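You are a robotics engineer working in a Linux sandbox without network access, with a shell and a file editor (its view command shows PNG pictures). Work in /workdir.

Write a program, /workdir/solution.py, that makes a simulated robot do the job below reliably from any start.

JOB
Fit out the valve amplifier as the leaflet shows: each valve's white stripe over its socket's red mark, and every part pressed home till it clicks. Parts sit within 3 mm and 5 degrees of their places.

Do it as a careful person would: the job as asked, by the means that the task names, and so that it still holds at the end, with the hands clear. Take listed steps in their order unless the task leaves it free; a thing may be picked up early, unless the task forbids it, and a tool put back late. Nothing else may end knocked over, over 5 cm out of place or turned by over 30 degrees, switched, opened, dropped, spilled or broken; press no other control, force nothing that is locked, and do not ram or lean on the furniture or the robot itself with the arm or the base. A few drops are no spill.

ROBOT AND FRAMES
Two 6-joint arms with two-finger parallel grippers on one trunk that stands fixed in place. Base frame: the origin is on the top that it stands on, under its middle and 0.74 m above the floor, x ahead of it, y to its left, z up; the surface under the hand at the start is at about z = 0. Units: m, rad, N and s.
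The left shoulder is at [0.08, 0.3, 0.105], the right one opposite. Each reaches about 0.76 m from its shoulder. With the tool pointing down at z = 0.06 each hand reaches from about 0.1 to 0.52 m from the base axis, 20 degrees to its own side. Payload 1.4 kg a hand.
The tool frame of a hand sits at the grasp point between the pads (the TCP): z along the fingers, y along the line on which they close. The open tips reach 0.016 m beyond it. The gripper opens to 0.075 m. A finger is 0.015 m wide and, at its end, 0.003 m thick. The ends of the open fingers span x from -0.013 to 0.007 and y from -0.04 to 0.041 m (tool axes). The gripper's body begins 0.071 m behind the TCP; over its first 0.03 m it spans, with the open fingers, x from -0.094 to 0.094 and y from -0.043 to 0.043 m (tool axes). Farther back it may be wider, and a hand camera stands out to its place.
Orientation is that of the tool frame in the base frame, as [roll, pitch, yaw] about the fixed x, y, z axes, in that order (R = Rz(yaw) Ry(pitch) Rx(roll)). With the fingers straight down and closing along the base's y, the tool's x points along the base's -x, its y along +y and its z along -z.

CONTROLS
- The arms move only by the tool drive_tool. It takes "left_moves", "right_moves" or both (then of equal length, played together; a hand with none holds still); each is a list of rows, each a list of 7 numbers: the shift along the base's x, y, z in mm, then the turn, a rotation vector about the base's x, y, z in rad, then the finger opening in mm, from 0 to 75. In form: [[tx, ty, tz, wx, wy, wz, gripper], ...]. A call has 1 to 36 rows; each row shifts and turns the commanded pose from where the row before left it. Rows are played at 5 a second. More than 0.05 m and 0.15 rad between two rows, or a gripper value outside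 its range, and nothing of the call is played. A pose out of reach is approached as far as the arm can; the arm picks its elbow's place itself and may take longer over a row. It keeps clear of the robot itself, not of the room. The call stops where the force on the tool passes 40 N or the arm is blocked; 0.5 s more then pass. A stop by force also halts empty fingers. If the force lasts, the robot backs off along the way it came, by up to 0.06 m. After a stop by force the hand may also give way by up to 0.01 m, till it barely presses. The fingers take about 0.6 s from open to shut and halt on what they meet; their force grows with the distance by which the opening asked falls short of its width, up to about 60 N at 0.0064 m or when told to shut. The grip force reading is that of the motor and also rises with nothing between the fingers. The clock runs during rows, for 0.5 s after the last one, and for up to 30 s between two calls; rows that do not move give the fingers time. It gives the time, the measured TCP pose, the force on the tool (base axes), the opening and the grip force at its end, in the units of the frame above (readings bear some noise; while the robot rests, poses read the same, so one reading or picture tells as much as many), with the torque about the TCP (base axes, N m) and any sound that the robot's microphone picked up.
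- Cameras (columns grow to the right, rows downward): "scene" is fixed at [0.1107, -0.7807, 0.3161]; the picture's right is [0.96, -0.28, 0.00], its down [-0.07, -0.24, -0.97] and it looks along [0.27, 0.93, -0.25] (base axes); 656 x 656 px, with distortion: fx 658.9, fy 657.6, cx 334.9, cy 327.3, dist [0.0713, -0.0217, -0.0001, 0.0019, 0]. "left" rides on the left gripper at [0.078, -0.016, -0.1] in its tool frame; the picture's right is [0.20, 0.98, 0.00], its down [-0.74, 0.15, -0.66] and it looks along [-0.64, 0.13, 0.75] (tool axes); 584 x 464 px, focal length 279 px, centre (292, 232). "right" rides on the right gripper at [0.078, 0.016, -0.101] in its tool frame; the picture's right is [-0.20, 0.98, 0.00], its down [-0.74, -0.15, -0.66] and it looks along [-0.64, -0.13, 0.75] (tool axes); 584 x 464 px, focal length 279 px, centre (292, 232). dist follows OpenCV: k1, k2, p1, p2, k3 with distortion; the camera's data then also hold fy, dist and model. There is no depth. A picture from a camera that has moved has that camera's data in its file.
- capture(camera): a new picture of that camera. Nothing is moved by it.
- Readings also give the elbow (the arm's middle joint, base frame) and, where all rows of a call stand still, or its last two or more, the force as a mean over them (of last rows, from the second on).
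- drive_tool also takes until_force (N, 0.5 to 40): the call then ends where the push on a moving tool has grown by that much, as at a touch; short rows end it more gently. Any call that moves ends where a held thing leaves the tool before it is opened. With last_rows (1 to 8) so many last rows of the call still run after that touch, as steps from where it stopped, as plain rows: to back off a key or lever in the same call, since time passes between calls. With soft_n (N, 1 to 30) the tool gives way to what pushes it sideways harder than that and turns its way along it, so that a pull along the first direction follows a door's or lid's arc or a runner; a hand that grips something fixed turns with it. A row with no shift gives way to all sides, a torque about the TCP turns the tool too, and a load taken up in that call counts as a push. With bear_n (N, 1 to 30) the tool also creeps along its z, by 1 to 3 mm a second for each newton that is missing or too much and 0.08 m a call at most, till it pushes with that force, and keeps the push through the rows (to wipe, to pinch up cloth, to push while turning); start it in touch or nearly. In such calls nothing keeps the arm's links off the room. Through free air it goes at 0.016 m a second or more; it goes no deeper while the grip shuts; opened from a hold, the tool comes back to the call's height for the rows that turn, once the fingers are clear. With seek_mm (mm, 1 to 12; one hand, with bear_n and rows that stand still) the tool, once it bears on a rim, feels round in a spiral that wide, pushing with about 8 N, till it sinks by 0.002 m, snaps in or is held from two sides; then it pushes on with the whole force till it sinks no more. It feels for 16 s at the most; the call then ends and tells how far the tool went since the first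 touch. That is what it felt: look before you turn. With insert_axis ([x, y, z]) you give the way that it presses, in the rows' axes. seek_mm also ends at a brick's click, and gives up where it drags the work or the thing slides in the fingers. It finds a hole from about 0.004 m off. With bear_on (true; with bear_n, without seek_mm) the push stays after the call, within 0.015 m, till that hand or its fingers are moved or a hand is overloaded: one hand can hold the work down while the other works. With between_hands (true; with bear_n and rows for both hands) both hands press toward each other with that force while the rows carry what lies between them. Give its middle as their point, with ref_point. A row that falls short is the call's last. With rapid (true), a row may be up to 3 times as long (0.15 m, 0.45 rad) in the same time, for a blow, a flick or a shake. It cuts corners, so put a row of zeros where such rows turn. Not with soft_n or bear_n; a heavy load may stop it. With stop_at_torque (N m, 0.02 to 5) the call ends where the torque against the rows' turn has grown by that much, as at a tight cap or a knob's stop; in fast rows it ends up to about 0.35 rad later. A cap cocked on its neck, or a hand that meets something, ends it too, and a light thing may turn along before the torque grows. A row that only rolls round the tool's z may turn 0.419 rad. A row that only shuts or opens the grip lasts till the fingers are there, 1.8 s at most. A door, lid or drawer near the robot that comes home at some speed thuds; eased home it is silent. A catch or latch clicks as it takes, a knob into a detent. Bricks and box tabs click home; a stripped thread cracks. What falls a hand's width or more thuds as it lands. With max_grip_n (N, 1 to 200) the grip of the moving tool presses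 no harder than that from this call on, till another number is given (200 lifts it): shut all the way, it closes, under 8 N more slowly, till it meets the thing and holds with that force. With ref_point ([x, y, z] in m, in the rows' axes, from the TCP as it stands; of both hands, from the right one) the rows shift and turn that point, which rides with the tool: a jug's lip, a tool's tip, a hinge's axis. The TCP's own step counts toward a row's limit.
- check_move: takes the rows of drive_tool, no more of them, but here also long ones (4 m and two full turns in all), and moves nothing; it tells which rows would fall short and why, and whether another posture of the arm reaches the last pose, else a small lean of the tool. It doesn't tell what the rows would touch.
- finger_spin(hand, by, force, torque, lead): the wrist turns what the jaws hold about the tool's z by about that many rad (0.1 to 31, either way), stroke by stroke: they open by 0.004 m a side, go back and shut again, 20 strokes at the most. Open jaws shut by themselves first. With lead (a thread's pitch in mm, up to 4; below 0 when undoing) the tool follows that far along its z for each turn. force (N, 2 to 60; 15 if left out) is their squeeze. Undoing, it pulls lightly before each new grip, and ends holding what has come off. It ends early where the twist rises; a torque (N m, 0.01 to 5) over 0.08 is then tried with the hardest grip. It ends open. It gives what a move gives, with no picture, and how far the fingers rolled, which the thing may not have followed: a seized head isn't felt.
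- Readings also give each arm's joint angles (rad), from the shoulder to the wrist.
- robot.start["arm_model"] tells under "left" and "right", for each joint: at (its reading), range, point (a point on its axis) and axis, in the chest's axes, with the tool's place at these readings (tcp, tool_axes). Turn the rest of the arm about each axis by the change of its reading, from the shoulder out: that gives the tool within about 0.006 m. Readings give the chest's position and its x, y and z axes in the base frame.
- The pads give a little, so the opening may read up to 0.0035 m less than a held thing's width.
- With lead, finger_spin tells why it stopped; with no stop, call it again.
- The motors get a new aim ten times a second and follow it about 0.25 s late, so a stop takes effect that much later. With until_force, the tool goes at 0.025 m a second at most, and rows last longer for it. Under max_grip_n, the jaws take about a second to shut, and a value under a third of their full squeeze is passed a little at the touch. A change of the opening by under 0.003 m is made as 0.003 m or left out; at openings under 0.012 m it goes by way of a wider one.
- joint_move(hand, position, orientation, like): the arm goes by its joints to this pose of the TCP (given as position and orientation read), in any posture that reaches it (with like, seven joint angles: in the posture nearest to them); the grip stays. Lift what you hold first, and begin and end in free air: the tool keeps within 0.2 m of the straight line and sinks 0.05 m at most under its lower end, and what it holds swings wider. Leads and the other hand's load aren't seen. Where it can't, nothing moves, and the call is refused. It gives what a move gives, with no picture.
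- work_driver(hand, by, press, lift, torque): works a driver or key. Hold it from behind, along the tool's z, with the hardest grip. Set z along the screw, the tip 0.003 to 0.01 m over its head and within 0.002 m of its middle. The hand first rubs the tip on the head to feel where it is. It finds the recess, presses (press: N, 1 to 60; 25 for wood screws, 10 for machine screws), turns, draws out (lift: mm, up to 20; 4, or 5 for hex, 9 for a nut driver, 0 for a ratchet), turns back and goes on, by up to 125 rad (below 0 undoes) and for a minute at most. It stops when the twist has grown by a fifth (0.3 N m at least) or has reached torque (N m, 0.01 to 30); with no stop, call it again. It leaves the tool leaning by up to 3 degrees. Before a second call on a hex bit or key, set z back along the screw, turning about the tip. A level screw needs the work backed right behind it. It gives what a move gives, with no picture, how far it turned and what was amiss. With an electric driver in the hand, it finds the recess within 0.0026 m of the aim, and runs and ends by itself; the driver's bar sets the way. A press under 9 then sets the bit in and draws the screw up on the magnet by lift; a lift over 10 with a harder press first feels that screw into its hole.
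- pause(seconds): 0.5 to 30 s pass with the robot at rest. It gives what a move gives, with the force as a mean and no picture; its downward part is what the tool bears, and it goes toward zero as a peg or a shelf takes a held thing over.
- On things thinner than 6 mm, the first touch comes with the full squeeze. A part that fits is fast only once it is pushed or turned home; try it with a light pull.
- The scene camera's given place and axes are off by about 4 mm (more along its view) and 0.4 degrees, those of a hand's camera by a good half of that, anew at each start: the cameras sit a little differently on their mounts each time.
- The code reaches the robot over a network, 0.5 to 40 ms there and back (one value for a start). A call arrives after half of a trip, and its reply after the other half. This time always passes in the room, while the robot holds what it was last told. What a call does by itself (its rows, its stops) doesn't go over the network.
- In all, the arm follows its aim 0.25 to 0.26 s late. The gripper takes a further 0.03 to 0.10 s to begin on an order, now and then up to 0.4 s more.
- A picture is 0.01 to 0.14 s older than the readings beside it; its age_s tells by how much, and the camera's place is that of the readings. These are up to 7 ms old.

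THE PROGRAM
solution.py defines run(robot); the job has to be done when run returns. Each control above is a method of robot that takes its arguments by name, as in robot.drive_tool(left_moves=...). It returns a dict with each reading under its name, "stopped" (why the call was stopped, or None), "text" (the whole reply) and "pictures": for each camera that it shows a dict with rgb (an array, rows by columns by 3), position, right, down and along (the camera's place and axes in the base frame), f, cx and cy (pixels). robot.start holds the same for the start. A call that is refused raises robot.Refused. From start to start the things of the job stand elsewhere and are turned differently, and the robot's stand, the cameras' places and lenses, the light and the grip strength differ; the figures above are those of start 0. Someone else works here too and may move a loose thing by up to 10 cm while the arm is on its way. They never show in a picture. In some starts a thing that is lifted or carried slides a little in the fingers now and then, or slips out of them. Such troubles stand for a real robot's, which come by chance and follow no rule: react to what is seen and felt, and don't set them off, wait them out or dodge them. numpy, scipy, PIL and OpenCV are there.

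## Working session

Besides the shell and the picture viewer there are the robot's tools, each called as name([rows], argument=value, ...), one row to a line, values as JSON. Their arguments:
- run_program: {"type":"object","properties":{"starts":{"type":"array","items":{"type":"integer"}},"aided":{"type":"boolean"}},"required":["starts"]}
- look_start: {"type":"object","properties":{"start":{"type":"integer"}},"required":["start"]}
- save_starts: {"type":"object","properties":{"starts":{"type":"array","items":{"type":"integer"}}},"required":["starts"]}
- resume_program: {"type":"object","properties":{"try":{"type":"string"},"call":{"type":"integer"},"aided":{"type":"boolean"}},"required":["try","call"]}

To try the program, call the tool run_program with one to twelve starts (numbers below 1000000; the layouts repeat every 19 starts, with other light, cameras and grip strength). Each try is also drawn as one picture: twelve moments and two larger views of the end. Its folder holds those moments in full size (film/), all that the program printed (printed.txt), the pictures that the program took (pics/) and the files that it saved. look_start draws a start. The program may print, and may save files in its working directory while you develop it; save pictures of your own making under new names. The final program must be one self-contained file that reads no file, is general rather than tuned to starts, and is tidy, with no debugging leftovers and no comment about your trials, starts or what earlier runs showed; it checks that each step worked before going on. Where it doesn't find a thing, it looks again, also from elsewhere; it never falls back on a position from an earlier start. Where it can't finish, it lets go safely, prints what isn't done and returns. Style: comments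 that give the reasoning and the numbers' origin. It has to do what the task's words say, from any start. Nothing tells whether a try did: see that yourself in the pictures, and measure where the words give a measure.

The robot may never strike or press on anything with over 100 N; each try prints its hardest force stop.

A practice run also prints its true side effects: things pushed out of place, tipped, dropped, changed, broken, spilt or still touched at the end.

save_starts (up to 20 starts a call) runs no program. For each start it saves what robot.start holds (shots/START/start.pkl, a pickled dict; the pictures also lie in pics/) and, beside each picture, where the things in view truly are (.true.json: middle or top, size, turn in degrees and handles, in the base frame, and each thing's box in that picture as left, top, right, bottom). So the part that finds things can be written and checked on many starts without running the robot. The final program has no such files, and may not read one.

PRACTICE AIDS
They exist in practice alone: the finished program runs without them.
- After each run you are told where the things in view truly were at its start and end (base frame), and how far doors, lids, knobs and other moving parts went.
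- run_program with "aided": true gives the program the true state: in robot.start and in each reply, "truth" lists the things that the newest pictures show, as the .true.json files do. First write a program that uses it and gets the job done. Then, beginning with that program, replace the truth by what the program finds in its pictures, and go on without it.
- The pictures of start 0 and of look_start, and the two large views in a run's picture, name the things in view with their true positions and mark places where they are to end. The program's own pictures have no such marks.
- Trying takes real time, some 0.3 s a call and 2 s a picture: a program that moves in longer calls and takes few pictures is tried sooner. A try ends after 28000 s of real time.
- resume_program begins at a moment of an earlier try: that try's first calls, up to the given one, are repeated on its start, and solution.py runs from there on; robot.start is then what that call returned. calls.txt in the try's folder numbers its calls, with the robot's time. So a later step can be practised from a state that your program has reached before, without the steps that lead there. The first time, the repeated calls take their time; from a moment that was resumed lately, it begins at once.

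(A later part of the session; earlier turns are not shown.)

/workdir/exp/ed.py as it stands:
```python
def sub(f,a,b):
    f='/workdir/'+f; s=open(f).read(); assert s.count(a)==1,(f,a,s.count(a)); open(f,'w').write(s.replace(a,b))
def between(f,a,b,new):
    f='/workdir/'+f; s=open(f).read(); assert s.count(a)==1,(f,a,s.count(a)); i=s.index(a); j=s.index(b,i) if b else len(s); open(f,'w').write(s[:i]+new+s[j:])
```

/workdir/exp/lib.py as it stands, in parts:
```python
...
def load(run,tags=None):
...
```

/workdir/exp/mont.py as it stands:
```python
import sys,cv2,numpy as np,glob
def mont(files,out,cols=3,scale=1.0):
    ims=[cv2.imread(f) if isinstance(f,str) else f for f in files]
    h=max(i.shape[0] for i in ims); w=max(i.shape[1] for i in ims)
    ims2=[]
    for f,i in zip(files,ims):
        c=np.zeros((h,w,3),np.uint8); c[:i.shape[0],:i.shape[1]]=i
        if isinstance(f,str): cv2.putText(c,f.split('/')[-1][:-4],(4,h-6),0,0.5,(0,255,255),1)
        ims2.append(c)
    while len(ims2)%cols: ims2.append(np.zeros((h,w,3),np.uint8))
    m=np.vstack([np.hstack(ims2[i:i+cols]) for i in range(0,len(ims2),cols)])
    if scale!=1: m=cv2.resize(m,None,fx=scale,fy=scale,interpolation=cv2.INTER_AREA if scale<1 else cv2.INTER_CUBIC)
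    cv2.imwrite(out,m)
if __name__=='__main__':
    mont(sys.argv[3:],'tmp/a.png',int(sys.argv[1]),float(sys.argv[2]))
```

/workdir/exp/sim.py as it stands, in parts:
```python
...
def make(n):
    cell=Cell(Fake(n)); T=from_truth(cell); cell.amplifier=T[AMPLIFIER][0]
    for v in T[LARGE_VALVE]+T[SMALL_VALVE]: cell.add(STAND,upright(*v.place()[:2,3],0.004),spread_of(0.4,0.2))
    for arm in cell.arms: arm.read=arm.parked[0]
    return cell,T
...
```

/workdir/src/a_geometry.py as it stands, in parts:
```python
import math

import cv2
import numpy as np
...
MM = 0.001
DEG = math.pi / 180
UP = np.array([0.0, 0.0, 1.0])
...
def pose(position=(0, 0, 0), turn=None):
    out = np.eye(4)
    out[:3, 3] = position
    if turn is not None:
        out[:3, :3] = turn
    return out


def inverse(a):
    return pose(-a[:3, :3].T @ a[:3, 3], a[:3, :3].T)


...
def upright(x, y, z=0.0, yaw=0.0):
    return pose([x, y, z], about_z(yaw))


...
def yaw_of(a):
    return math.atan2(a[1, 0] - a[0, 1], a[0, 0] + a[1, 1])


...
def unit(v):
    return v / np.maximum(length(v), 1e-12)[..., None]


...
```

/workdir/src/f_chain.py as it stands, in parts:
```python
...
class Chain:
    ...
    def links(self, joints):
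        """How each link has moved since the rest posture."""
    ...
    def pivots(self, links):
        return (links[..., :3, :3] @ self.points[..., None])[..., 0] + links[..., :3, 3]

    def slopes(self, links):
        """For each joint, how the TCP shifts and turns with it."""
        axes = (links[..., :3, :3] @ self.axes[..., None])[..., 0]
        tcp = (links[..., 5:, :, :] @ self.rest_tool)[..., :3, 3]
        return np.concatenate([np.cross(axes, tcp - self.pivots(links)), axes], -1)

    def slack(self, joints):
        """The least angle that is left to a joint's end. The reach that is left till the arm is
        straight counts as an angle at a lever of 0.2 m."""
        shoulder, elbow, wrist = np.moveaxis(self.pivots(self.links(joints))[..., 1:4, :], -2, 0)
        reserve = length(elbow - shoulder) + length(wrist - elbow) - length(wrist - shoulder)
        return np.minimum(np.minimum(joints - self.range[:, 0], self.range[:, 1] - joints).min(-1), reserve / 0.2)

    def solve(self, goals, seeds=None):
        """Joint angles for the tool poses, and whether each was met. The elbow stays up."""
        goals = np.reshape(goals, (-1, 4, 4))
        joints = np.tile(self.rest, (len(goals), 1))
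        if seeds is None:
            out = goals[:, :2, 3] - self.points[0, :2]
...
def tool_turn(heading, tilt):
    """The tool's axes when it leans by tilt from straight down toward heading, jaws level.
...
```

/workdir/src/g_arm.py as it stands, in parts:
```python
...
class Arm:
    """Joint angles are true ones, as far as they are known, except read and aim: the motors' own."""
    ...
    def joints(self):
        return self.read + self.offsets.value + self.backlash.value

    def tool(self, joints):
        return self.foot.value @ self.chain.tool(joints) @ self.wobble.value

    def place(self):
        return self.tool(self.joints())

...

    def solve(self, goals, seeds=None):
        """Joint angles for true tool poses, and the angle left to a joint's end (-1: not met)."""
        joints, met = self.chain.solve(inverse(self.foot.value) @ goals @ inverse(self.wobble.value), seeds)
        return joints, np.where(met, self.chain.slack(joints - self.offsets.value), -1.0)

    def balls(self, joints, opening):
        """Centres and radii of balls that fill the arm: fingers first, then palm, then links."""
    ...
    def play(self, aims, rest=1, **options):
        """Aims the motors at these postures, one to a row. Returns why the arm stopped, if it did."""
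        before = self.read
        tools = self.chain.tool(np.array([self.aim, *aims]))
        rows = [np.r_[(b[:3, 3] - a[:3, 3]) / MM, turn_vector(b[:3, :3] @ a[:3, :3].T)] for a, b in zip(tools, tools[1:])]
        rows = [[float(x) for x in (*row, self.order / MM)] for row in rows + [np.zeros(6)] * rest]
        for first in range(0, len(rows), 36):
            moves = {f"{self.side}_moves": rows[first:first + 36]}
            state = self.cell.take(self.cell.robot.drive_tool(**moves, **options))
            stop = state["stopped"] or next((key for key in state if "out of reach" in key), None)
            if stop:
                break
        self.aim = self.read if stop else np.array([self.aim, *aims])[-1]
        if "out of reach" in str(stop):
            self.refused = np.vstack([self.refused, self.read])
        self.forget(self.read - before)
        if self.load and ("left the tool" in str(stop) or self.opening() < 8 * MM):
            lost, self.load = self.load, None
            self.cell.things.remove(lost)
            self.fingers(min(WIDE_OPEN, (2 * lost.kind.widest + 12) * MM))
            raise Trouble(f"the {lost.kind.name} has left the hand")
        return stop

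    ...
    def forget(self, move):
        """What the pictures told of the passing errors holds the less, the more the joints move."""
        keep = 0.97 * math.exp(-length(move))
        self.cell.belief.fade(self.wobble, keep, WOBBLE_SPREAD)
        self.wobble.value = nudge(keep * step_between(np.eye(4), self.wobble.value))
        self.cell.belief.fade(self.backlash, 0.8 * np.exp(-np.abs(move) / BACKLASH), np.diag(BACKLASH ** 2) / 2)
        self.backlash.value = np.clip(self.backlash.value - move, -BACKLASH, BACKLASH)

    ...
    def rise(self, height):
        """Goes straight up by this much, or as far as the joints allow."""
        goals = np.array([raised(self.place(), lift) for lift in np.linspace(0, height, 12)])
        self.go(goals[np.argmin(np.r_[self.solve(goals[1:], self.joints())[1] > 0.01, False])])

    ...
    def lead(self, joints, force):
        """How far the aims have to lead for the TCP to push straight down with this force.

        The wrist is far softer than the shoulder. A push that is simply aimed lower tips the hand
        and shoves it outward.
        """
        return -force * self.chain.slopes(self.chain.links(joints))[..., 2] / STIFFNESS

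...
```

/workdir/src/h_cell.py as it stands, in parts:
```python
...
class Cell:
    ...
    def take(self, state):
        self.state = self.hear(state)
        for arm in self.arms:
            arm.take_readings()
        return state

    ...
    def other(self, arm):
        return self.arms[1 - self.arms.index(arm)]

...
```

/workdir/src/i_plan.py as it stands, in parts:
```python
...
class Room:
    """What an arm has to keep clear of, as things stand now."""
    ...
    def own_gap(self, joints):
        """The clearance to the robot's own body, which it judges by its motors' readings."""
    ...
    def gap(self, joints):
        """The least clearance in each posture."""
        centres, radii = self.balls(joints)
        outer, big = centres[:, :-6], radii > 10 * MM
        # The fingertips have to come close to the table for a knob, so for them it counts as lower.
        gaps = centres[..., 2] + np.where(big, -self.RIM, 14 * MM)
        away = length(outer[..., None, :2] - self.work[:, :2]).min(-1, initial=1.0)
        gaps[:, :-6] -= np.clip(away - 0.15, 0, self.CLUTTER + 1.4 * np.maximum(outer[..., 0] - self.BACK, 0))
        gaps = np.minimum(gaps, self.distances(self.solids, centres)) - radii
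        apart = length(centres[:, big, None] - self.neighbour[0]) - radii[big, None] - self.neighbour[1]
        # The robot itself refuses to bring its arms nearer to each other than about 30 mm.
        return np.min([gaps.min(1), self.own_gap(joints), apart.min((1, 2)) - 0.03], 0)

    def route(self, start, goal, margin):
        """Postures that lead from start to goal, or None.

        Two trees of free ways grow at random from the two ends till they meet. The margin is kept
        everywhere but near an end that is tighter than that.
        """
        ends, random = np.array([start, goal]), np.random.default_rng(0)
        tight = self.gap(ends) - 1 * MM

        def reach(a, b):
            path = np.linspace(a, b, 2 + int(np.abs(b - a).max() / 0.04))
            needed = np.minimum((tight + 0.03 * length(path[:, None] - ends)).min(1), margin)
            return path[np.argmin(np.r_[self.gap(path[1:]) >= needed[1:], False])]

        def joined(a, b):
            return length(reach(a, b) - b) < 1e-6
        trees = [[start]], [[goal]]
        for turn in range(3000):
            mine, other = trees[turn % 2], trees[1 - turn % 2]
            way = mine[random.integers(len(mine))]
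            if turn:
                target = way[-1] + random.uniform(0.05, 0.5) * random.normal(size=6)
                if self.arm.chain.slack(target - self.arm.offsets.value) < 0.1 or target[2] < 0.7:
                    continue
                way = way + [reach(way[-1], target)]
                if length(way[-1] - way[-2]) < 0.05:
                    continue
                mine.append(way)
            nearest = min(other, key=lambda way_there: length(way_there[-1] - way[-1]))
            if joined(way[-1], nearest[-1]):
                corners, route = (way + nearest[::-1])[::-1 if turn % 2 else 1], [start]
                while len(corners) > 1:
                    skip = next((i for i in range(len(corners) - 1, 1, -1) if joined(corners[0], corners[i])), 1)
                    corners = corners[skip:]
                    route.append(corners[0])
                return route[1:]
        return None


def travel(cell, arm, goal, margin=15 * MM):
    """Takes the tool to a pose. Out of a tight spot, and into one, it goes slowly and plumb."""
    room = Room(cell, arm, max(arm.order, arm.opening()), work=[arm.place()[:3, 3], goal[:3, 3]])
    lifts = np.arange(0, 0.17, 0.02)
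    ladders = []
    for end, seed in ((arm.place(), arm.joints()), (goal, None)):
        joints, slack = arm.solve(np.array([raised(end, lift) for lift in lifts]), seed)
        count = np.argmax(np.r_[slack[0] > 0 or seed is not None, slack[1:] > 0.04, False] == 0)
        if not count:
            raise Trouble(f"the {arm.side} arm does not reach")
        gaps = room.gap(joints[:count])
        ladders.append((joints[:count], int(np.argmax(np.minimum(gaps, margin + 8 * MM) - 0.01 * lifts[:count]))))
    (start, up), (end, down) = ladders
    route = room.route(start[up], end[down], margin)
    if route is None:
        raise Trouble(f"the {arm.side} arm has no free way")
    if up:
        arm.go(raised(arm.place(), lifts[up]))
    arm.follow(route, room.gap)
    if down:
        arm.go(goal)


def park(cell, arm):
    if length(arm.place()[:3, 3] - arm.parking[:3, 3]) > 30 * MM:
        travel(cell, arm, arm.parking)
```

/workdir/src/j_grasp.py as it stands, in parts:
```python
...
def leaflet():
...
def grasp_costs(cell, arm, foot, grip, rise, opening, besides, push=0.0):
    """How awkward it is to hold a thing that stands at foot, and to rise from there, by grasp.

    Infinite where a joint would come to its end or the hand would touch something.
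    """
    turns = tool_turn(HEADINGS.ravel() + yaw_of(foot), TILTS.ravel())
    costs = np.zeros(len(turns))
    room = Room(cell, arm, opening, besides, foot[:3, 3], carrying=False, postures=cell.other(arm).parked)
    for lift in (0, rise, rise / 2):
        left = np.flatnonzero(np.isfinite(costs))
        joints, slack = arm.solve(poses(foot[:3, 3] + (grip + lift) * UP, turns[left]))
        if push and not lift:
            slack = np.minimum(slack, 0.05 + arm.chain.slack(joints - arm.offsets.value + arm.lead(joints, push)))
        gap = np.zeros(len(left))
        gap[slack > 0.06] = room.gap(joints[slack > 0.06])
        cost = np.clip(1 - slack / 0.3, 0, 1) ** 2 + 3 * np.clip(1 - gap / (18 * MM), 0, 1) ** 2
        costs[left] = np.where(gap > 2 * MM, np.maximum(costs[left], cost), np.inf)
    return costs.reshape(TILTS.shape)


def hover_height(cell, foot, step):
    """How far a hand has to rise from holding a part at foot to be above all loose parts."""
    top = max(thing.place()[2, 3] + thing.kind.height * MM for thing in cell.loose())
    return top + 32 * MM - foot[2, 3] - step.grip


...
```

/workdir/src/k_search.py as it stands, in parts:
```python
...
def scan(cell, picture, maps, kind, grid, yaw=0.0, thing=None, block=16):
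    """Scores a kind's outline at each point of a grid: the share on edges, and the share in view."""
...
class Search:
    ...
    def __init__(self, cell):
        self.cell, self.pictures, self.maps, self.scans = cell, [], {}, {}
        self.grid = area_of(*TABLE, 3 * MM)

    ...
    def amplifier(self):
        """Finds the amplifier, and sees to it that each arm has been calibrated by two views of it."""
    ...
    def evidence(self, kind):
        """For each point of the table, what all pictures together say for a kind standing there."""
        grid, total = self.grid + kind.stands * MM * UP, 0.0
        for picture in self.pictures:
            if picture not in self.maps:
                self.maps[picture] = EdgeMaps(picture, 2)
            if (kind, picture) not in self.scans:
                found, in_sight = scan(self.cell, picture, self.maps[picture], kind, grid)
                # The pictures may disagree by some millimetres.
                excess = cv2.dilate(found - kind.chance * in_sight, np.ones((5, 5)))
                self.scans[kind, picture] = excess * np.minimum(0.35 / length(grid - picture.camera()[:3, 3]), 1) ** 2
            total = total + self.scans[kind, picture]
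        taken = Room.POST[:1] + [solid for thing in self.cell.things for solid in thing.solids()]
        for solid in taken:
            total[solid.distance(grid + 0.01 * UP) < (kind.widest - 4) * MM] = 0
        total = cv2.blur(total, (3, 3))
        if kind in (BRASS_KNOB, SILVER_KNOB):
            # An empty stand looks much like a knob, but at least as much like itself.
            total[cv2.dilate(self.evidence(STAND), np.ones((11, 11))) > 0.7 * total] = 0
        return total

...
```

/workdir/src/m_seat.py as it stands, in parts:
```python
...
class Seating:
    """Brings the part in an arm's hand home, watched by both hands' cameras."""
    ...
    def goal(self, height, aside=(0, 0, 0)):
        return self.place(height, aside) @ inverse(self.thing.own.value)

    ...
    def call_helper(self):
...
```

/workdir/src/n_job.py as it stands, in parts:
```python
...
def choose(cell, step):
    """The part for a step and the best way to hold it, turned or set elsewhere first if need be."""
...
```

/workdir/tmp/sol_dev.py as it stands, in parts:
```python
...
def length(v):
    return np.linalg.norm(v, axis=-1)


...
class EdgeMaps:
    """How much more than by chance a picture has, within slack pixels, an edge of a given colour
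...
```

```bash
cd /workdir/exp && python3 - <<'E'
from lib import *
from sim import make
cell,T=make(1); A={a.side:a for a in cell.arms}
def st(run,n):
    calls=[l.split() for l in open(f'/workdir/runs/{run}/calls.txt')]
    idx=sum(1 for c in calls[:n] if c[-1]!='capture')-1
    return pickle.load(open(f'/workdir/runs/{run}/moves.pkl','rb'))[idx]
for run,n in (('029_start115',160),('029_start118',329),('029_start123',306),('029_start115',278),('029_start115',284)):
    name,k,r=st(run,n); side=list(k)[0].split('_')[0]; arm=A[side]; o=cell.other(arm)
    q=np.array(r[side+'_joint angles'])[arm.chain.real]; qo=np.array(r[o.side+'_joint angles'])[arm.chain.real]
    at=arm.chain.pivots(arm.chain.links(q))
    c,ra=arm.balls(q,r[side+'_gripper_width']); co,ro=o.balls(qo,0.0); d=length(c[:,None]-co)-ra[:,None]-ro
    i,j=np.unravel_index(np.argmin(d),d.shape)
    print(run,n,'reach' in r['text'],q,'wrist out',length(at[4,:2]-arm.base[:2]).round(3),'apart',d.min().round(3),i,j,len(c),'own',Room(cell,arm,0.05).own_gap(q[None]), 'sv',np.linalg.svd(arm.chain.slopes(arm.chain.links(q))*[1,1,1,.2,.2,.2])[1][-1].round(3))
    if n>270 and n<290: print(np.array(k[side+'_moves']), arm.lead(q,16), (arm.chain.tool(q+arm.lead(q,16))-arm.chain.tool(q))[:3,3])
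E
sed -n '/===== first guard/,$p' /workdir/runs/029_start115/log.txt | cut -c1-200 | sed -n 20,70p
```

```text
029_start115 160 True [ 0.386 -0.819  1.468  1.297  1.25  -0.014] wrist out 0.011 apart 0.049 7 111 155 own [0.112] sv 0.002
029_start118 329 True [-0.543 -0.888  1.738 -0.414  0.768  1.881] wrist out 0.045 apart 0.401 133 149 155 own [0.116] sv 0.004
029_start123 306 True [ 0.379 -0.686  1.203  0.89   1.73  -0.899] wrist out 0.012 apart 0.368 154 99 155 own [0.211] sv 0.003
029_start115 278 True [ 0.183 -0.761  2.34   0.92   1.152 -0.576] wrist out 0.159 apart 0.081 108 111 155 own [0.018] sv 0.06
[[-4.281  1.504 -4.683  0.008  0.023  0.002  0.   ]
 [-4.367  1.52  -4.562  0.008  0.023  0.002  0.   ]
 [-4.449  1.535 -4.439  0.008  0.023  0.002  0.   ]
 [ 0.     0.     0.     0.     0.     0.     0.   ]
 [ 0.     0.     0.     0.     0.     0.     0.   ]] [0.    0.035 0.071 0.17  0.056 0.004] [-0.047  0.018 -0.045]
029_start115 284 True [ 0.159 -0.747  2.375  0.946  1.152 -0.593] wrist out 0.162 apart 0.089 98 99 155 own [0.008] sv 0.06
[[-3.559  4.269 -8.143  0.014  0.027  0.006 58.4  ]
 [ 3.028 -1.776  7.085 -0.011 -0.027 -0.003 58.4  ]
 [ 3.018 -1.775  7.088 -0.011 -0.027 -0.003 58.4  ]
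 [ 0.     0.     0.     0.     0.     0.    58.4  ]] [0.    0.033 0.069 0.146 0.058 0.001] [-0.044  0.017 -0.039]
  #263 l 3 [ 313.1 -176.9  155.3] F [-0.7  1.6 -1.5] w48.1 
  #264 l 18 [246.4 220.9 279.6] F [ 0.2 -0.9  2. ] w48.1 
  #265 r 20 [135.4  58.2 187.2] F [ 0.6 -0.1 -0.9] w0.0 
  see #266 l amplifier 0.68 23  sur [ 0.8 -0.1 -0.2 -0.1 -0.2 -0.3] [242.5 144.3   0.1] y-90.3 l0.2 | T [246. 150.   0.] -90.0 0
  see #266 l large val 0.57 42  sur [-0.   0.5 -0.2 -0.2 -0.1  0. ] [238.3  76.1  62.1] y-90.4 l0.2 | T [242.  82.  48.] -90.0 0
  see #266 l shield ca 0.87 33  sur [ 1.   0.6  2.3 -0.   0.2 -0. ] [238.7 144.1  46.2] y90.7 l0.3 | T [242. 150.  46.] 2.0 0
  see #266 l guard 0.70 191  sur [ 0.1  0.   0.1 -0.   0.  -0. ] rel [ -2.3  -1.7 133.7] y80.3 l1.0 T [ -2.  -2. 133.] y-8 l1
  see #267 r amplifier 0.84 421  sur [ 1.1 -0.6  0.6 -0.2 -0.1  0. ] [242.5 144.3   0.1] y-90.3 l0.2 | T [246. 150.   0.] -90.0 0
  see #267 r large val 0.76 134  sur [-0.6  0.7 -0.   0.2  0.  -0.3] [239.2 212.2  62.8] y-89.7 l0.3 | T [243. 218.  48.] -90.0 1
  see #267 r large val 0.70 96  sur [-0.   1.6 -1.  -0.1  0.1 -0.1] [238.3  76.1  62.1] y-90.4 l0.3 | T [242.  82.  48.] -90.0 0
  see #267 r shield ca 0.85 147  sur [-1.4  3.4  2.1 -0.6 -0.3  0. ] [238.6 144.1  46.1] y90.7 l0.3 | T [242. 150.  46.] 2.0 0
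  see #267 r guard 0.58 51  sur [ 1.3  2.6 -1.  -0.   0.2 -0. ] rel [ -2.6  -2.2 133.7] y80.4 l1.0 T [ -2.  -2. 132.] y-8 l1
  #268 l 3 [246.  220.6 262.4] F [-0.5 -1.3  2.1] w48.1 
  #269 l 2 [246.2 220.5 261.9] F [-0.6 -0.7  0. ] w48.1 
  #270 l 2 [246.8 220.8 262.1] F [ 0.  -0.3  0.4] w48.1 
  #271 l 2 [247.1 220.3 261.9] F [1.  0.5 1.5] w48.1 
  #272 l 17 [246.  220.9 165.3] F [ 0.3 -0.7  0. ] w48.1 
  see #273 l amplifier 0.65 121  sur [-0.3 -1.   0.9 -0.   0.2  0.2] [242.5 144.2   0.1] y-90.3 l0.2 | T [246. 150.   0.] -90.0 0
  see #273 l large val 0.58 67  sur [-0.3  0.4  0.1 -0.4 -0.4 -0.1] [239.3 212.3  62.8] y-89.7 l0.4 | T [243. 218.  48.] -90.0 1
  see #273 l large val 0.63 94  sur [ 1.1  0.3 -0.1 -0.1 -0.1  0.2] [238.3  76.1  62.2] y-90.4 l0.2 | T [242.  82.  48.] -90.0 0
  see #273 l shield ca 0.79 122  sur [ 6.7  3.3  2.1  0.2 -0.1  0. ] [238.6 144.6  45.6] y90.7 l0.3 | T [242. 150.  46.] 2.0 0
  see #273 l guard 0.52 111  sur [ 0.5 -0.3  0.3 -0.5 -0.8  0.1] rel [ 0.5  0.3 19.4] y80.3 l0.9 T [-1.  0. 19.] y-8 l0
  see #274 r amplifier 0.82 376  sur [ 0.4 -0.4  0.3 -0.1 -0.1 -0. ] [242.5 144.4   0.1] y-90.3 l0.2 | T [246. 150.   0.] -90.0 0
  see #274 r large val 0.60 60  sur [-0.5 -0.  -0.3 -0.1  0.1 -0. ] [239.2 212.3  62.9] y-89.7 l0.4 | T [243. 218.  48.] -90.0 1
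  see #274 r large val 0.71 97  sur [-0.   1.5 -1.   0.1  0.1 -0.1] [238.3  76.2  62.2] y-90.4 l0.2 | T [242.  82.  48.] -90.0 0
  see #274 r shield ca 0.84 146  sur [-1.7  2.6  2.6 -0.5 -0.2 -0. ] [238.7 144.5  45.6] y90.7 l0.3 | T [242. 150.  46.] 2.0 0
  see #274 r guard 0.66 167  sur [-0.4  1.7 -0.5  1.1  0.3  0.1] rel [-0.3 -0.4 19.7] y80.5 l0.5 T [-1.  0. 19.] y-8 l0
  #275 l 10 [247.1 219.7 158.4] F [-0.8  0.5  0.9] w48.1 
  #276 l 6 [243.8 223.1 147.2] F [ 0.6 -1.1  2.7] w48.1 
  #277 l 5 [243.5 220.3 143.9] F [ 0.6  1.1 12.1] w48.0 
   in [-1.8 -5.6 -1.2] y80.3 l1.7 depth 17.2
  #278 l 5 [243.3 219.4 143.5] F [ 0.7  2.5 10.9] w48.0 {'left hand out of reach, approached as far as the arm can': "row 1 (row 1: the arm would meet the robot's body; short by 0.003 m and 0.017 rad)
  #279 l 9 [245.1 219.3 143.8] F [-0.2  0.8 12.1] w48.0 
  #280 l 3 [244.8 219.5 143.4] F [-0.7  0.4 12. ] w48.0 
== regrip
  see #281 l amplifier 0.66 159  sur [ 1.  -5.6 -2.7 -0.9  0.   0.2] [242.3 144.2   0.1] y-90.3 l0.2 | T [246. 150.   0.] -90.0 0
  see #281 l large val 0.63 83  sur [ 0.8  0.6 -1.2 -0.5 -0.4 -0.1] [239.  212.1  62.8] y-89.8 l0.4 | T [243. 218.  48.] -90.0 1
  see #281 l large val 0.65 96  sur [ 1.   0.6 -0.7 -0.4  0.   0.3] [238.2  76.   62.2] y-90.3 l0.2 | T [242.  82.  48.] -90.0 0
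  see #281 l shield ca 0.60 70  sur [ 0.5  1.   0.7  0.3  0.1 -0. ] [238.3 144.2  45.6] y90.7 l0.3 | T [242. 150.  46.] 2.0 0
  see #281 l guard 0.54 112  sur [-1.1  0.4  0.4 -0.1  0.7 -0.2] rel [0.6 0.3 1.2] y80.0 l0.6 T [0. 1. 1.] y-8 l1
  see #282 r amplifier 0.80 364  sur [ 0.2 -0.4  0.3 -0.2 -0.1 -0.1] [242.3 144.1   0.1] y-90.3 l0.2 | T [246. 150.   0.] -90.0 0
  see #282 r large val 0.73 82  sur [ 1.7 -1.4  1.6  0.   0.4 -0.9] [239.  212.   62.8] y-90.0 l0.4 | T [243. 218.  48.] -90.0 1
  see #282 r large val 0.70 97  sur [-0.2  1.5 -0.9  0.1  0.  -0. ] [238.2  76.   62.2] y-90.3 l0.2 | T [242.  82.  48.] -90.0 0
  see #282 r shield ca 0.84 146  sur [-1.6  2.9  2.6 -0.4 -0.2  0. ] [238.3 144.2  45.6] y90.7 l0.3 | T [242. 150.  46.] 2.0 0
  see #282 r guard 0.64 160  sur [ 0.3  0.5  0.5  1.2 -0.5  0. ] rel [0.4 0.4 1.5] y80.0 l0.3 T [0. 1. 1.] y-8 l1
  #283 l 2 [235.1 225.9 126.1] F [ 0.4 -0.   6.6] w58.0 
  #284 l 4 [235.1 225.9 126.1] F [ 0.3 -0.4  5.5] w58.0 {'left hand out of reach, approached as far as the arm can': "row 1 (row 1: the arm would meet the robot's body; short by 0.01 m and 0.035 rad)"
== TROUBLE ('the left arm stopped: left hand out of reach, approached as far as the arm can',) ['run', 'fit_part', 'run', 'regrip', 'settle', 'go', 'move']
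  #285 l 10 [217.  232.3 210.7] F [ 0.2  0.1 -1.1] w58.0 
  #286 l 16 [245.  421.2 261.1] F [ 0.2 -1.3 -1.3] w58.0 
  #287 r 20 [ 271.9 -396.1  272.9] F [1.1 0.6 0.7] w0.0 
```

```bash
cd /workdir/exp && python3 - <<'E'
from ed import *
between('src/f_chain.py','    def slack(self, joints):','    def solve(self, goals','''    def slack(self, joints):
        """The least angle that is left to a joint's end. The robot can't steer the tool where the
        arm is straight or the wrist comes over the first joint, so the ways left to these
        count as angles too, at a lever of 0.2 m."""
        links = self.links(joints)
        foot, shoulder, elbow, wrist, _, palm = np.moveaxis(self.pivots(links), -2, 0)
        reserve = length(elbow - shoulder) + length(wrist - elbow) - length(wrist - shoulder)
        ahead = ((palm - foot)[..., :2] * unit((shoulder - foot)[..., :2])).sum(-1) - 0.06
        ends = np.minimum(joints - self.range[:, 0], self.range[:, 1] - joints).min(-1)
        return np.minimum(ends, np.minimum(reserve, ahead) / 0.2)

''')
sub('src/g_arm.py','''        before = self.read
        tools = self.chain.tool(np.array([self.aim, *aims]))
''','''        before, aims = self.read, np.array([self.aim, *aims])
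        tools = self.chain.tool(aims)
''')
between('src/g_arm.py','''        for first in range(0, len(rows), 36):''','''        self.forget(self.read - before)''','''        for first in range(0, len(rows), 36):
            state = self.cell.take(self.cell.robot.drive_tool(**{f"{self.side}_moves": rows[first:first + 36]}, **options))
            stop, short = state["stopped"], re.search(r"\\(row (\\d+): ([^;]*); short by ([\\d.]+) m", state["text"])
            self.aim = self.read if stop else aims[-1]
            if short and not stop:
                # The motors keep the aim that they got to, partway through that row.
                row, stop = first + int(short[1]), short[2]
                way = row - min(1.0, float(short[3]) / MM / max(length(rows[row - 1][:3]), 1.0))
                self.aim = np.array([np.interp(way, np.arange(len(aims)), angles) for angles in aims.T])
                self.refused = np.vstack([self.refused, self.aim])
            if stop:
                break
''')
sub('src/a_geometry.py','import math\n','import math\nimport re\n')
sub('src/i_plan.py','''        """The least clearance in each posture."""
''','''        """The least clearance in each posture."""
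        if len(joints) > 60:
            return np.concatenate([self.gap(some) for some in np.array_split(joints, 1 + len(joints) // 50)])
''')
between('src/i_plan.py','    def route(self, start','def travel(cell','''    def route(self, start, goal, margin):
        """Postures that lead from start to goal, or None.

        Two trees of free ways grow at random from the two ends till they meet; then that way is
        pulled taut. The margin is kept everywhere but near an end that is tighter than that.
        """
        chain, offsets = self.arm.chain, self.arm.offsets.value
        ends, random = np.array([start, goal]), np.random.default_rng(len(self.arm.refused))
        tight, slack = self.gap(ends) - 1 * MM, min(0.08, *chain.slack(ends - offsets) - 0.02)

        def free(path):
            needed = np.minimum((tight + 0.03 * length(path[:, None] - ends)).min(1), margin)
            return (self.gap(path) >= needed) & (chain.slack(path - offsets) > slack)

        def line(a, b):
            return np.linspace(a, b, 2 + int(np.abs(b - a).max() / 0.04))[1:]
        trees = [start[None]], [goal[None]]
        for turn in range(3000):
            mine, other = trees[turn % 2], trees[1 - turn % 2]
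            way = mine[random.integers(len(mine))]
            if turn:
                onward = line(way[-1], way[-1] + random.uniform(0.05, 0.4) * random.normal(size=6))
                onward = onward[:np.argmin(np.r_[chain.tool(onward)[:, 2, 3] < 0.36, False])]
                if len(onward) < 2 or not free(onward[:2]).all():
                    continue
                way = np.vstack([way, onward[:np.argmin(np.r_[free(onward), False])]])
                mine.append(way)
            nearest = min(other, key=lambda way_there: length(way_there[-1] - way[-1]))
            bridge = line(way[-1], nearest[-1])
            if free(bridge[::5]).all() and free(bridge).all():
                path = np.vstack([way, bridge[:-1], nearest[::-1]])[::-1 if turn % 2 else 1]
                break
        else:
            return None
        for _ in range(80 * bool(turn)):
            # Some of the joints go straight between two points of the way, if they can.
            i, k = np.sort(random.choice(len(path), 2, replace=False))
            taut = np.where(random.random(6) < 0.6, np.linspace(path[i], path[k], k + 1 - i), path[i:k + 1])
            if free(taut[::5]).all() and free(taut).all():
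                path[i:k + 1] = taut
        return path[1:]


''')
sub('src/j_grasp.py','''        if push and not lift:
            slack = np.minimum(slack, 0.05 + arm.chain.slack(joints - arm.offsets.value + arm.lead(joints, push)))
''','''        if push and not lift:
            # The robot holds the aims of a push to its limits, though the arm never gets there.
            aims = joints + arm.lead(joints, push)
            slack = np.minimum(slack, 0.05 + np.minimum(arm.chain.slack(aims - arm.offsets.value), 10 * room.own_gap(aims)))
''')
sub('src/k_search.py','''            if picture not in self.maps:
                self.maps[picture] = EdgeMaps(picture, 2)
''','')
sub('src/k_search.py','scan(self.cell, picture, self.maps[picture], kind, grid)','scan(self.cell, picture, EdgeMaps(picture, 2), kind, grid)')
sub('src/k_search.py','self.cell, self.pictures, self.maps, self.scans = cell, [], {}, {}','self.cell, self.pictures, self.scans = cell, [], {}')
E
cat > sim2.py <<'E'
# routes over all layouts: how wild are they?
from sim import *
import lib,time,resource
for n in range(int(sys.argv[1]),19,2):
    cell,T=make(n); out=[]; t=time.time()
    def twist(cell,v,step,angle,g): out.append('tw%d'%round(angle/DEG)); v.own.value=v.own.value@upright(0,0,0,angle)
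    def relay(cell,thing,step,picks,seats):
        out.append('relay'); thing.own.value=pose([0.14,-0.05,0])
    lib.twist=twist; lib.relay=relay
    def go(s,goal,pace=0): s.read=s.solve(goal,s.joints())[0][0]
    def follow(s,corners,gap):
        c=np.array([s.read,*corners]); p=s.chain.tool(c)[:,:3,3]; L=length(np.diff(c,axis=0)).sum()/max(length(c[-1]-c[0]),0.5)
        if L>1.35 or p[:,2].max()>0.37: out.append('[%.1f z%.2f]'%(L,p[:,2].max()))
        s.read=c[-1]
    Arm.go=go; Arm.follow=follow
    for step in leaflet():
      try:
        thing,g=choose(cell,step)
        arm=g.arm; helper=cell.other(arm); seat=cell.amplifier.place()@step.seat
        park(cell,helper); foot=thing.place(); arm.order=step.opening
        hold=lambda h:pose(foot[:3,3]+(step.grip+h)*UP,tool_turn(yaw_of(foot)+g.heading,g.tilt))
        travel(cell,arm,hold(hover_height(cell,foot,step))); arm.go(hold(0))
        thing.bearer,thing.own.value,arm.load=arm,inverse(arm.place())@foot,thing; arm.go(hold(0.03))
        cell.state[arm.side+'_gripper_width']=2*step.kind.widest*MM; arm.order=0
        s=Seating(cell,arm,step,g.put_heading); travel(cell,arm,s.goal(step.clear+0.025)); s.call_helper()
        arm.go(s.goal(0)); arm.load=None
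        thing.bearer=cell.amplifier; thing.own.value=step.seat
        cell.state[arm.side+'_gripper_width']=arm.order=step.release; arm.rise(step.exit)
        out.append('%s%.1f t%d%s|'%(g.arm.side[0],g.cost,round(g.tilt/DEG),'' if len(s.eyes)>1 else ' NOH'))
      except Trouble as e: out.append(str(e)); continue
    print(n,' '.join(out),'%.0fs'%(time.time()-t),resource.getrusage(0).ru_maxrss//1000,flush=True)
E
(python3 sim2.py 0 > ../tmp/s0 & python3 sim2.py 1 > ../tmp/s1; wait); sort -n ../tmp/s0 ../tmp/s1
```

```text
0 l0.3 t40| l0.0 t35| l0.9 t25| r0.8 t40| [1.4 z0.33] r0.5 t40| r0.5 t40| l1.1 t0| relay l1.1 t0| 21s 154
1 [1.5 z0.19] l0.0 t25| l0.0 t30| l1.2 t15| the left arm has no free way r0.7 t55| r0.5 t40| l1.3 t-5| r1.5 t-10| 53s 160
2 tw100 l0.3 t35| tw60 l0.3 t30| l1.0 t25| r0.8 t40| r0.5 t40| r0.5 t40| l2.1 t5| r1.2 t0| 25s 169
3 l1.7 t50| tw-110 l0.3 t30| l0.7 t25| l0.9 t45| r0.6 t50| l0.8 t60| l2.2 t5| relay [1.4 z0.21] l1.2 t5| 22s 174
4 l0.0 t35| l0.0 t30| l0.4 t55| r0.8 t40| r0.6 t50| r0.5 t40| l1.2 t0| relay [1.4 z0.22] l1.5 t-10| 25s 185
5 l0.0 t30| [1.4 z0.27] l0.0 t30| l0.4 t55| r0.8 t40| r0.6 t50| r0.5 t40| l1.2 t0| relay l1.4 t0| 22s 190
6 l0.0 t30| [1.5 z0.22] l0.0 t30| l0.6 t45| l0.9 t45| l0.6 t50| r0.5 t45| l2.8 t-20| r1.8 t-15| 19s 202
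7 l0.0 t30| l0.0 t30| l1.0 t30| l1.3 t35| l0.6 t50| r0.5 t45| l1.7 t-15| r1.8 t-15| 18s 206
8 l0.0 t30| l0.0 t30| l0.4 t55| r0.8 t40| r0.5 t45| r0.5 t40| l1.6 t-10| r2.3 t5| 25s 218
9 tw60 l0.3 t40| l1.2 t55| l1.2 t25| r0.8 t40| r0.5 t40| r0.6 t50| l2.5 t10| r1.5 t-5| 22s 222
10 l0.0 t35| l0.0 t30| l1.1 t25| r0.8 t40| r0.5 t45| r0.5 t40| l1.1 t0| l1.4 t0| 19s 235
11 l0.0 t30| [1.5 z0.30] l0.0 t30| [1.6 z0.33] l0.6 t45| r0.8 t35| r0.5 t40| r0.5 t40| l1.7 t-15| r1.2 t0| 25s 238
12 l0.0 t30| l0.2 t25| l0.4 t25| r0.9 t50| l0.8 t60| r0.7 t55| l1.1 t0| l1.2 t0| 22s 251
13 l0.0 t30| l0.0 t30| l0.6 t45| r0.8 t35| r0.5 t40| r0.5 t40| l2.4 t-20| r1.2 t0| 25s 254
14 l1.2 t55| tw-110 l0.3 t30| l0.7 t25| r0.8 t35| r0.5 t40| r0.5 t45| relay r1.2 t0| r1.7 t-15| 26s 267
15 l0.1 t40| l0.0 t30| l0.3 t25| r0.8 t40| r0.6 t50| r0.6 t50| l1.1 t0| [1.6 z0.24] l1.7 t0| 22s 270
16 l0.2 t40| l0.1 t40| l0.6 t25| r0.8 t40| r0.5 t40| r0.5 t40| l1.1 t0| r2.6 t40| 24s 284
17 l1.3 t45| l0.7 t55| l0.6 t25| r0.8 t40| r0.5 t40| r0.5 t40| l2.4 t10| r1.5 t-10| 23s 287
18 l0.0 t30| [1.7 z0.22] [1.4 z0.29] l0.0 t30| [1.4 z0.28] l0.6 t45| r0.8 t35| r0.7 t55| r0.5 t40| l2.1 t-15| r1.4 t-5| 22s 300
```

```bash
cd /workdir && grep -B14 -A3 "TROUBLE" runs/029_start121/log.txt | cut -c1-200; grep "brass\|evid brass" runs/029_start121/log.txt | cut -c1-160 | head -24; grep -B12 -A16 "== regrip" runs/029_start124/log.txt | grep -v "see" | cut -c1-200
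```

```text
  #244 r 5 [307.9  97.3 137.8] F [-0.4  0.1 11.6] w48.6 
   in [ 4.9 -0.4 -1.5] y168.9 l0.8 depth 17.5
  #245 r 5 [308.8  97.8 135.3] F [ 0.4  0.8 15.6] w48.6 {'heard': 'snap'}
  #246 r 9 [309.1 101.1 139.6] F [-1.5 -1.3 -2.9] w48.6 
  #247 r 3 [308.9 101.1 139.7] F [-0.6 -1.7 -1.9] w48.6 
  #248 r 2 [309.4 100.8 139.8] F [-1.1 -0.7 -0.7] w58.7 
  #249 r 5 [309.6 102.3 181.2] F [-0.5 -1.3 -0.9] w58.7 
===== balance knob t=554
== take left cost 1.8 tilt -15 heading 0 put 320
  #250 r 3 [310.2 102.7 203.7] F [-1.1 -1.4 -2.1] w58.7 
  #251 r 21 [ 259.3 -387.4  268.1] F [ 0.2 -0.3  0.8] w58.7 
  #252 l 12 [254.7 399.5  74.5] F [3.1 1.6 1.1] w45.4 
  #253 l 3 [254.9 399.8  55.3] F [-0.5 -0.4  0.6] w45.4 
  see #254 l brass kno 0.00 0 BAD sur [ 0.  0. -0. -0.  0.  0.] [258.5 396.2   3.1] y-0.0 l0.0 | T [282. 357.   4.] -90.0 0
== TROUBLE ('the brass knob is not where it was',) ['run', 'fit_part', 'take', 'check']
  #255 l 3 [254.4 399.7  73.1] F [-0.5  0.2 -0.5] w45.4 
  #256 l 12 [253.3 406.2 268.1] F [ 0.7 -0.6  0.7] w45.4 
  #257 l 12 [239.2 222.  197.1] F [1.  1.7 0.3] w0.0 
  evid brass  6 0.06 [442. 151.] rival 0.06
  evid brass  7 0.06 [442. 151.] rival 0.06
  evid brass  8 0.06 [442. 151.] rival 0.05
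  evid brass  9 0.06 [442. 151.] rival 0.05
  evid brass  10 0.06 [442. 151.] rival 0.05
  evid brass  11 0.06 [442. 151.] rival 0.05
  evid brass  12 0.06 [442. 151.] rival 0.05
  evid brass  13 0.01 [ 79. 349.] rival 0.01
  evid brass  14 0.01 [304. 304.] rival 0.01
  evid brass  15 0.35 [259. 394.] rival 0.02
  see #42 l brass kno 0.95 59  sur [-0.9  1.7  2.4 -0.   0.3 -0. ] [258.9 395.4   3. ] y-0.0 l0.0 | T [252. 399.   4.] -90.0 0
  see #254 l brass kno 0.00 0 BAD sur [ 0.  0. -0. -0.  0.  0.] [258.5 396.2   3.1] y-0.0 l0.0 | T [282. 357.   4.] -90.0 0
== TROUBLE ('the brass knob is not where it was',) ['run', 'fit_part', 'take', 'check']
  evid brass  1 0.32 [286. 352.] rival 0.04
  see #258 l brass kno 0.94 59  sur [ 1.4  3.3  1.6 -0.   0.1 -0. ] [287.6 355.3   2.9] y0.0 l0.0 | T [282. 357.   4.] -90.0 0
  see #267 l brass kno 0.83 51  sur [-4.6 -0.4  0.7 -0.   0.2  0. ] [285.7 354.9   4.2] y0.0 l0.0 | T [282. 357.   4.] -90.0 0
  see #270 l brass kno 0.73 45  sur [ 0.4  0.2 -0.9 -0.1  0.2  0. ] [285.8 355.1   3.9] y0.0 l0.1 | T [282. 357.   4.] -90.0 0
  see #278 l brass kno 0.72 44  sur [ 1.3  0.6  1.2  0.7  0.2 -0.1] rel [-135.3  -24.3  -22.5] y102.4 l1.1 T [-135.9  -20.4  -22. ] y12 l1
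  see #283 l brass kno 0.84 51  sur [ 0.1  0.1  0.   0.6  0.  -0.1] rel [-0.1 -2.1 34.4] y-40.1 l0.7 T [-1.9 -1.1 36. ] y-131 l1
  see #284 r brass kno 0.78 8 BAD sur [-0.6 -0.2  1.6 -0.  -0.1 -0. ] rel [-0.1 -2.1 34.6] y-40.1 l0.6 T [-1.9 -1.1 36. ] y-131 l1
  see #287 l brass kno 0.74 46  sur [ 0.2  0.1 -0.4  0.5 -0.1 -0. ] rel [ 0.4 -0.9 16. ] y-40.2 l0.6 T [-2.2 -0.2 18. ] y-131 l1
  see #288 r brass kno 0.65 6 BAD sur [-0.6 -0.7  2.  -0.  -0.1  0. ] rel [ 0.4 -0.9 16.1] y-40.2 l0.6 T [-2.2 -0.2 18. ] y-131 l1
  see #318 l brass kno 0.88 54  sur [ 0.5  0.4 -1.1  0.1 -0.3  0. ] [278.5 217.9  49. ] y-143.1 l0.2 | T [273. 221.  49.] 127.0 0
  see #319 r brass kno 0.68 18  sur [-1.  -0.1 -1.   0.1 -0.1 -0. ] [278.6 217.9  48.9] y-143.1 l0.3 | T [273. 221.  49.] 127.0 0
  #133 l 10 [331.6  94.3 116.3] F [-0.8 -0.1  0.1] w23.9 
  #134 l 6 [330.4  93.7 113.5] F [0.1 1.  5. ] w23.9 
  #135 l 5 [330.   93.7 109.9] F [ 0.6 -1.2 11. ] w23.9 
   in [-0.5 -0.9  6.7] y0.0 l0.2 depth 7.3
  #136 l 5 [329.6  93.9 109. ] F [ 0.1 -1.2 17.2] w23.9 
  #137 l 5 [329.   94.4 108.3] F [-0.2  0.  19.7] w23.9 
  #138 l 5 [328.9  95.  107.5] F [-1.1  1.4 22.5] w23.9 
  #139 l 5 [327.3  95.7 102.9] F [ 0.3 -0.5 26.3] w23.9 
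  #140 l 5 [327.4  96.5 101.6] F [-1.1 -0.2 32.1] w23.9 
  #141 l 9 [331.5  94.3 109. ] F [-1.9  0.7  3.2] w23.9 
  #142 l 3 [331.2  94.4 109.4] F [ 0.8 -0.6  0.8] w23.9 
== regrip
  #145 l 2 [331.1  94.1 109.4] F [ 0.2 -0.7  0.5] w35.9 
  #146 l 2 [329.1  92.5 109.3] F [-0.4  0.5 -0.6] w35.9 
  #147 l 2 [329.5  92.  109.5] F [ 0.1  1.4 -0.1] w35.9 
  #148 l 2 [328.6  90.1 109.7] F [ 0.2  0.6 -0.8] w35.9 
  #149 l 2 [328.4  89.1 110.2] F [ 0.8 -0.5  0. ] w35.9 
  #150 l 2 [328.2  89.5 109.4] F [ 0.2 -0.6 -0.5] w35.9 
  #151 l 2 [328.   89.9 109.4] F [-0.   1.1  0.4] w24.2 
  #152 l 5 [326.   90.3 106.7] F [ 1.  -0.8 15.5] w24.2 
```

```bash
cd /workdir && cat exp/rp.py; sed -n '1,/=====/p' runs/029_start121/log.txt | grep -v "see\|stripe" | cut -c1-90 | tail -62
```

```text
from lib import *
import time,json
_d=open('/workdir/exp/dev.py').read()
def say(*a): print(*a)
exec(_d[_d.index('U6='):_d.index('#HOOKS')])
class Rep:
    def __init__(s,run):
        s.pics=pickle.load(open(glob.glob(f'/workdir/runs/{run}/log.pkl')[0],'rb')); n=int(run.split('start')[1])%19
        s.start=dict(pickle.load(open(f'/workdir/shots/{n}/start.pkl','rb')))
        for side in ('left','right'):
            j=json.load(open(f'/workdir/runs/{run}/pics/000_{side}.json')); s.start['pictures'][side]={**s.start['pictures'][side],**{k:v for k,v in j.items() if k in s.start['pictures'][side] and k!='rgb'}}
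        s.truth=[]
    def capture(s,camera): return s.cur
def replay(run):
    """yields shots; the amplifier is put in from truth and measured in each"""
    r=Rep(run); cell=Cell(r)
    def shots():
        for i,(n,cam,reply,last) in enumerate(r.pics):
            arm=cell.arms[cam=='right']; before=[a.read for a in cell.arms]
            cell.take(last); r.cur=reply; r.truth=reply['truth']
            for a,b in zip(cell.arms,before): a.forget(a.read-b)
            if i<2:
                p=Picture(reply['pictures'][cam]); cell.belief.reset(arm.lens,inverse(arm.chain.tool(arm.read))@p.read,LENS_SPREAD)
                cell.find_fingers(arm)
            else:
                p=Shot(cell,arm); p.n=n; p.truth=reply['truth']; yield p
    return r,cell,shots()
def true_amp(r):
    return true_place([t for _,_,x,_ in r.pics for t in x['truth'] if t['name']=='valve amplifier'][0],AMPLIFIER)
  #1 l 16 [221.  610.  236.6] F [ 0.1 -1.1 -0.2] w74.9 
  #2 r 9 [ 396.  -296.8  238.6] F [ 0.1  0.  -0.6] w74.9 
  #3 l 11 [260.4 402.7 271.2] F [0.2 0.4 1.1] w74.9 
fingers left True
  #5 r 10 [ 262.9 -400.   271. ] F [0.6 0.3 0.7] w74.9 
fingers right True
  #7 l 14 [212.5 171.3 195.5] F [ 1.2 -0.8  0.6] w0.0 
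== amp [332. 164.   0.] y-102.0 l0.0
  #9 l 9 [258.6 133.6 195.6] F [-0.1  1.5 -0.7] w0.0 
  #11 l 13 [261.8 403.3 270.6] F [0.4 0.  0. ] w0.0 
  #12 r 16 [237.5 -37.5 196.3] F [-1.8 -4.1 -4.3] w0.0 
  #14 r 7 [299.4 -96.8 190.6] F [2.1 1.9 2. ] w0.0 
  evid guard 4 0.73 [ 409. -146.] rival 0.51
  evid guard 4 0.51 [ 487. -146.] rival 0.01
  evid large  4 0.30 [475. 397.] rival 0.28
  #16 r 15 [ 261.4 -393.1  265.1] F [ 0.6 -0.7 -0.8] w0.0 
  #17 l 9 [370.4 346.3 198.1] F [-1.7  0.1 -1. ] w0.0 
  evid large  5 0.47 [472. 397.] rival 0.45
  evid large  5 0.45 [403. 394.] rival 0.04
  evid small  5 0.28 [331. 394.] rival 0.05
  #19 l 10 [207.6 434.7 197.6] F [ 1.  -0.4  0.2] w0.0 
  evid small  6 0.37 [331. 394.] rival 0.05
  evid shield 6 0.42 [ 331. -149.] rival 0.02
  evid brass  6 0.06 [442. 151.] rival 0.06
  #21 l 26 [  4.9 103.4 194.8] F [-0.1  0.  -1.2] w0.0 
  evid brass  7 0.06 [442. 151.] rival 0.06
  #23 l 19 [254.9 404.5 269.8] F [ 0.2 -0.7 -0.8] w0.0 
  #24 r 12 [ 255.5 -322.   194. ] F [-0.5 -0.9 -0.1] w0.0 
  evid brass  8 0.06 [442. 151.] rival 0.05
  #26 r 12 [ 261. -391.  265.] F [ 0.8  0.5 -2. ] w0.0 
  #27 l 22 [ 67.7 -20.  199.6] F [ 1.   0.9 -0.6] w0.0 
  evid brass  9 0.06 [442. 151.] rival 0.05
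  #29 l 22 [255.5 406.3 272.3] F [2.6 0.1 2. ] w0.0 
  #30 r 22 [ 71.8   7.9 194.2] F [ 0.6 -1.3 -1.2] w0.0 
  evid brass  10 0.06 [442. 151.] rival 0.05
  #32 r 23 [ 253.8 -320.2  192.3] F [ 0.4 -0.4  0.4] w0.0 
  evid brass  11 0.06 [442. 151.] rival 0.05
  #34 r 30 [  12.6 -113.3  196.5] F [0.2 0.1 0.8] w0.0 
  evid brass  12 0.06 [442. 151.] rival 0.05
  #36 r 19 [ 371.6 -250.6  193.8] F [-1.8 -0.1 -1.6] w0.0 
  evid brass  13 0.01 [ 79. 349.] rival 0.01
  #38 r 17 [  13.8 -115.8  195.3] F [ 0.2 -1.  -2.8] w0.0 
  evid brass  14 0.01 [304. 304.] rival 0.01
  #40 r 19 [ 259.5 -391.9  264.6] F [ 0.6  0.3 -0.2] w0.0 
  #41 l 7 [206.4 436.3 197. ] F [1.1 0.  0.9] w0.0 
  evid brass  15 0.35 [259. 394.] rival 0.02
  evid silver 15 0.35 [ 133. -161.] rival 0.02
  #43 l 9 [345.6 436.  195.3] F [-0.4 -0.5 -0.8] w0.0 
  #45 l 9 [315.7 267.2 194.7] F [ 0.8 -0.6  1.4] w0.0 
  #47 l 11 [252.7 472.9 195.1] F [ 0.  -1.5 -0.8] w0.0 
===== first large valve t=219
```

```bash
cd /workdir && ls runs/029_start121/pics | head -50 | tr '\n' ' '; P=runs/029_start121/pics; python3 exp/mont.py 4 0.7 $(ls $P/*_{left,right}.png | sort | sed -n '5,20p')
```

```text
000_left.json 000_left.png 000_right.json 000_right.png 000_scene.json 000_scene.png 005_left.json 005_left.png 008_right.json 008_right.png 010_left.json 010_left.png 013_left.json 013_left.png 017_right.json 017_right.png 019_right.json 019_right.png 023_left.json 023_left.png 026_left.json 026_left.png 029_left.json 029_left.png 033_right.json 033_right.png 037_left.json 037_left.png 041_right.json 041_right.png 044_right.json 044_right.png 047_right.json 047_right.png 050_right.json 050_right.png 052_right.json 052_right.png 056_left.json 056_left.png 059_left.json 059_left.png 061_left.json 061_left.png 063_left.json 063_left.png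 066_left.json 066_left.png 069_left.json 069_left.png 
```

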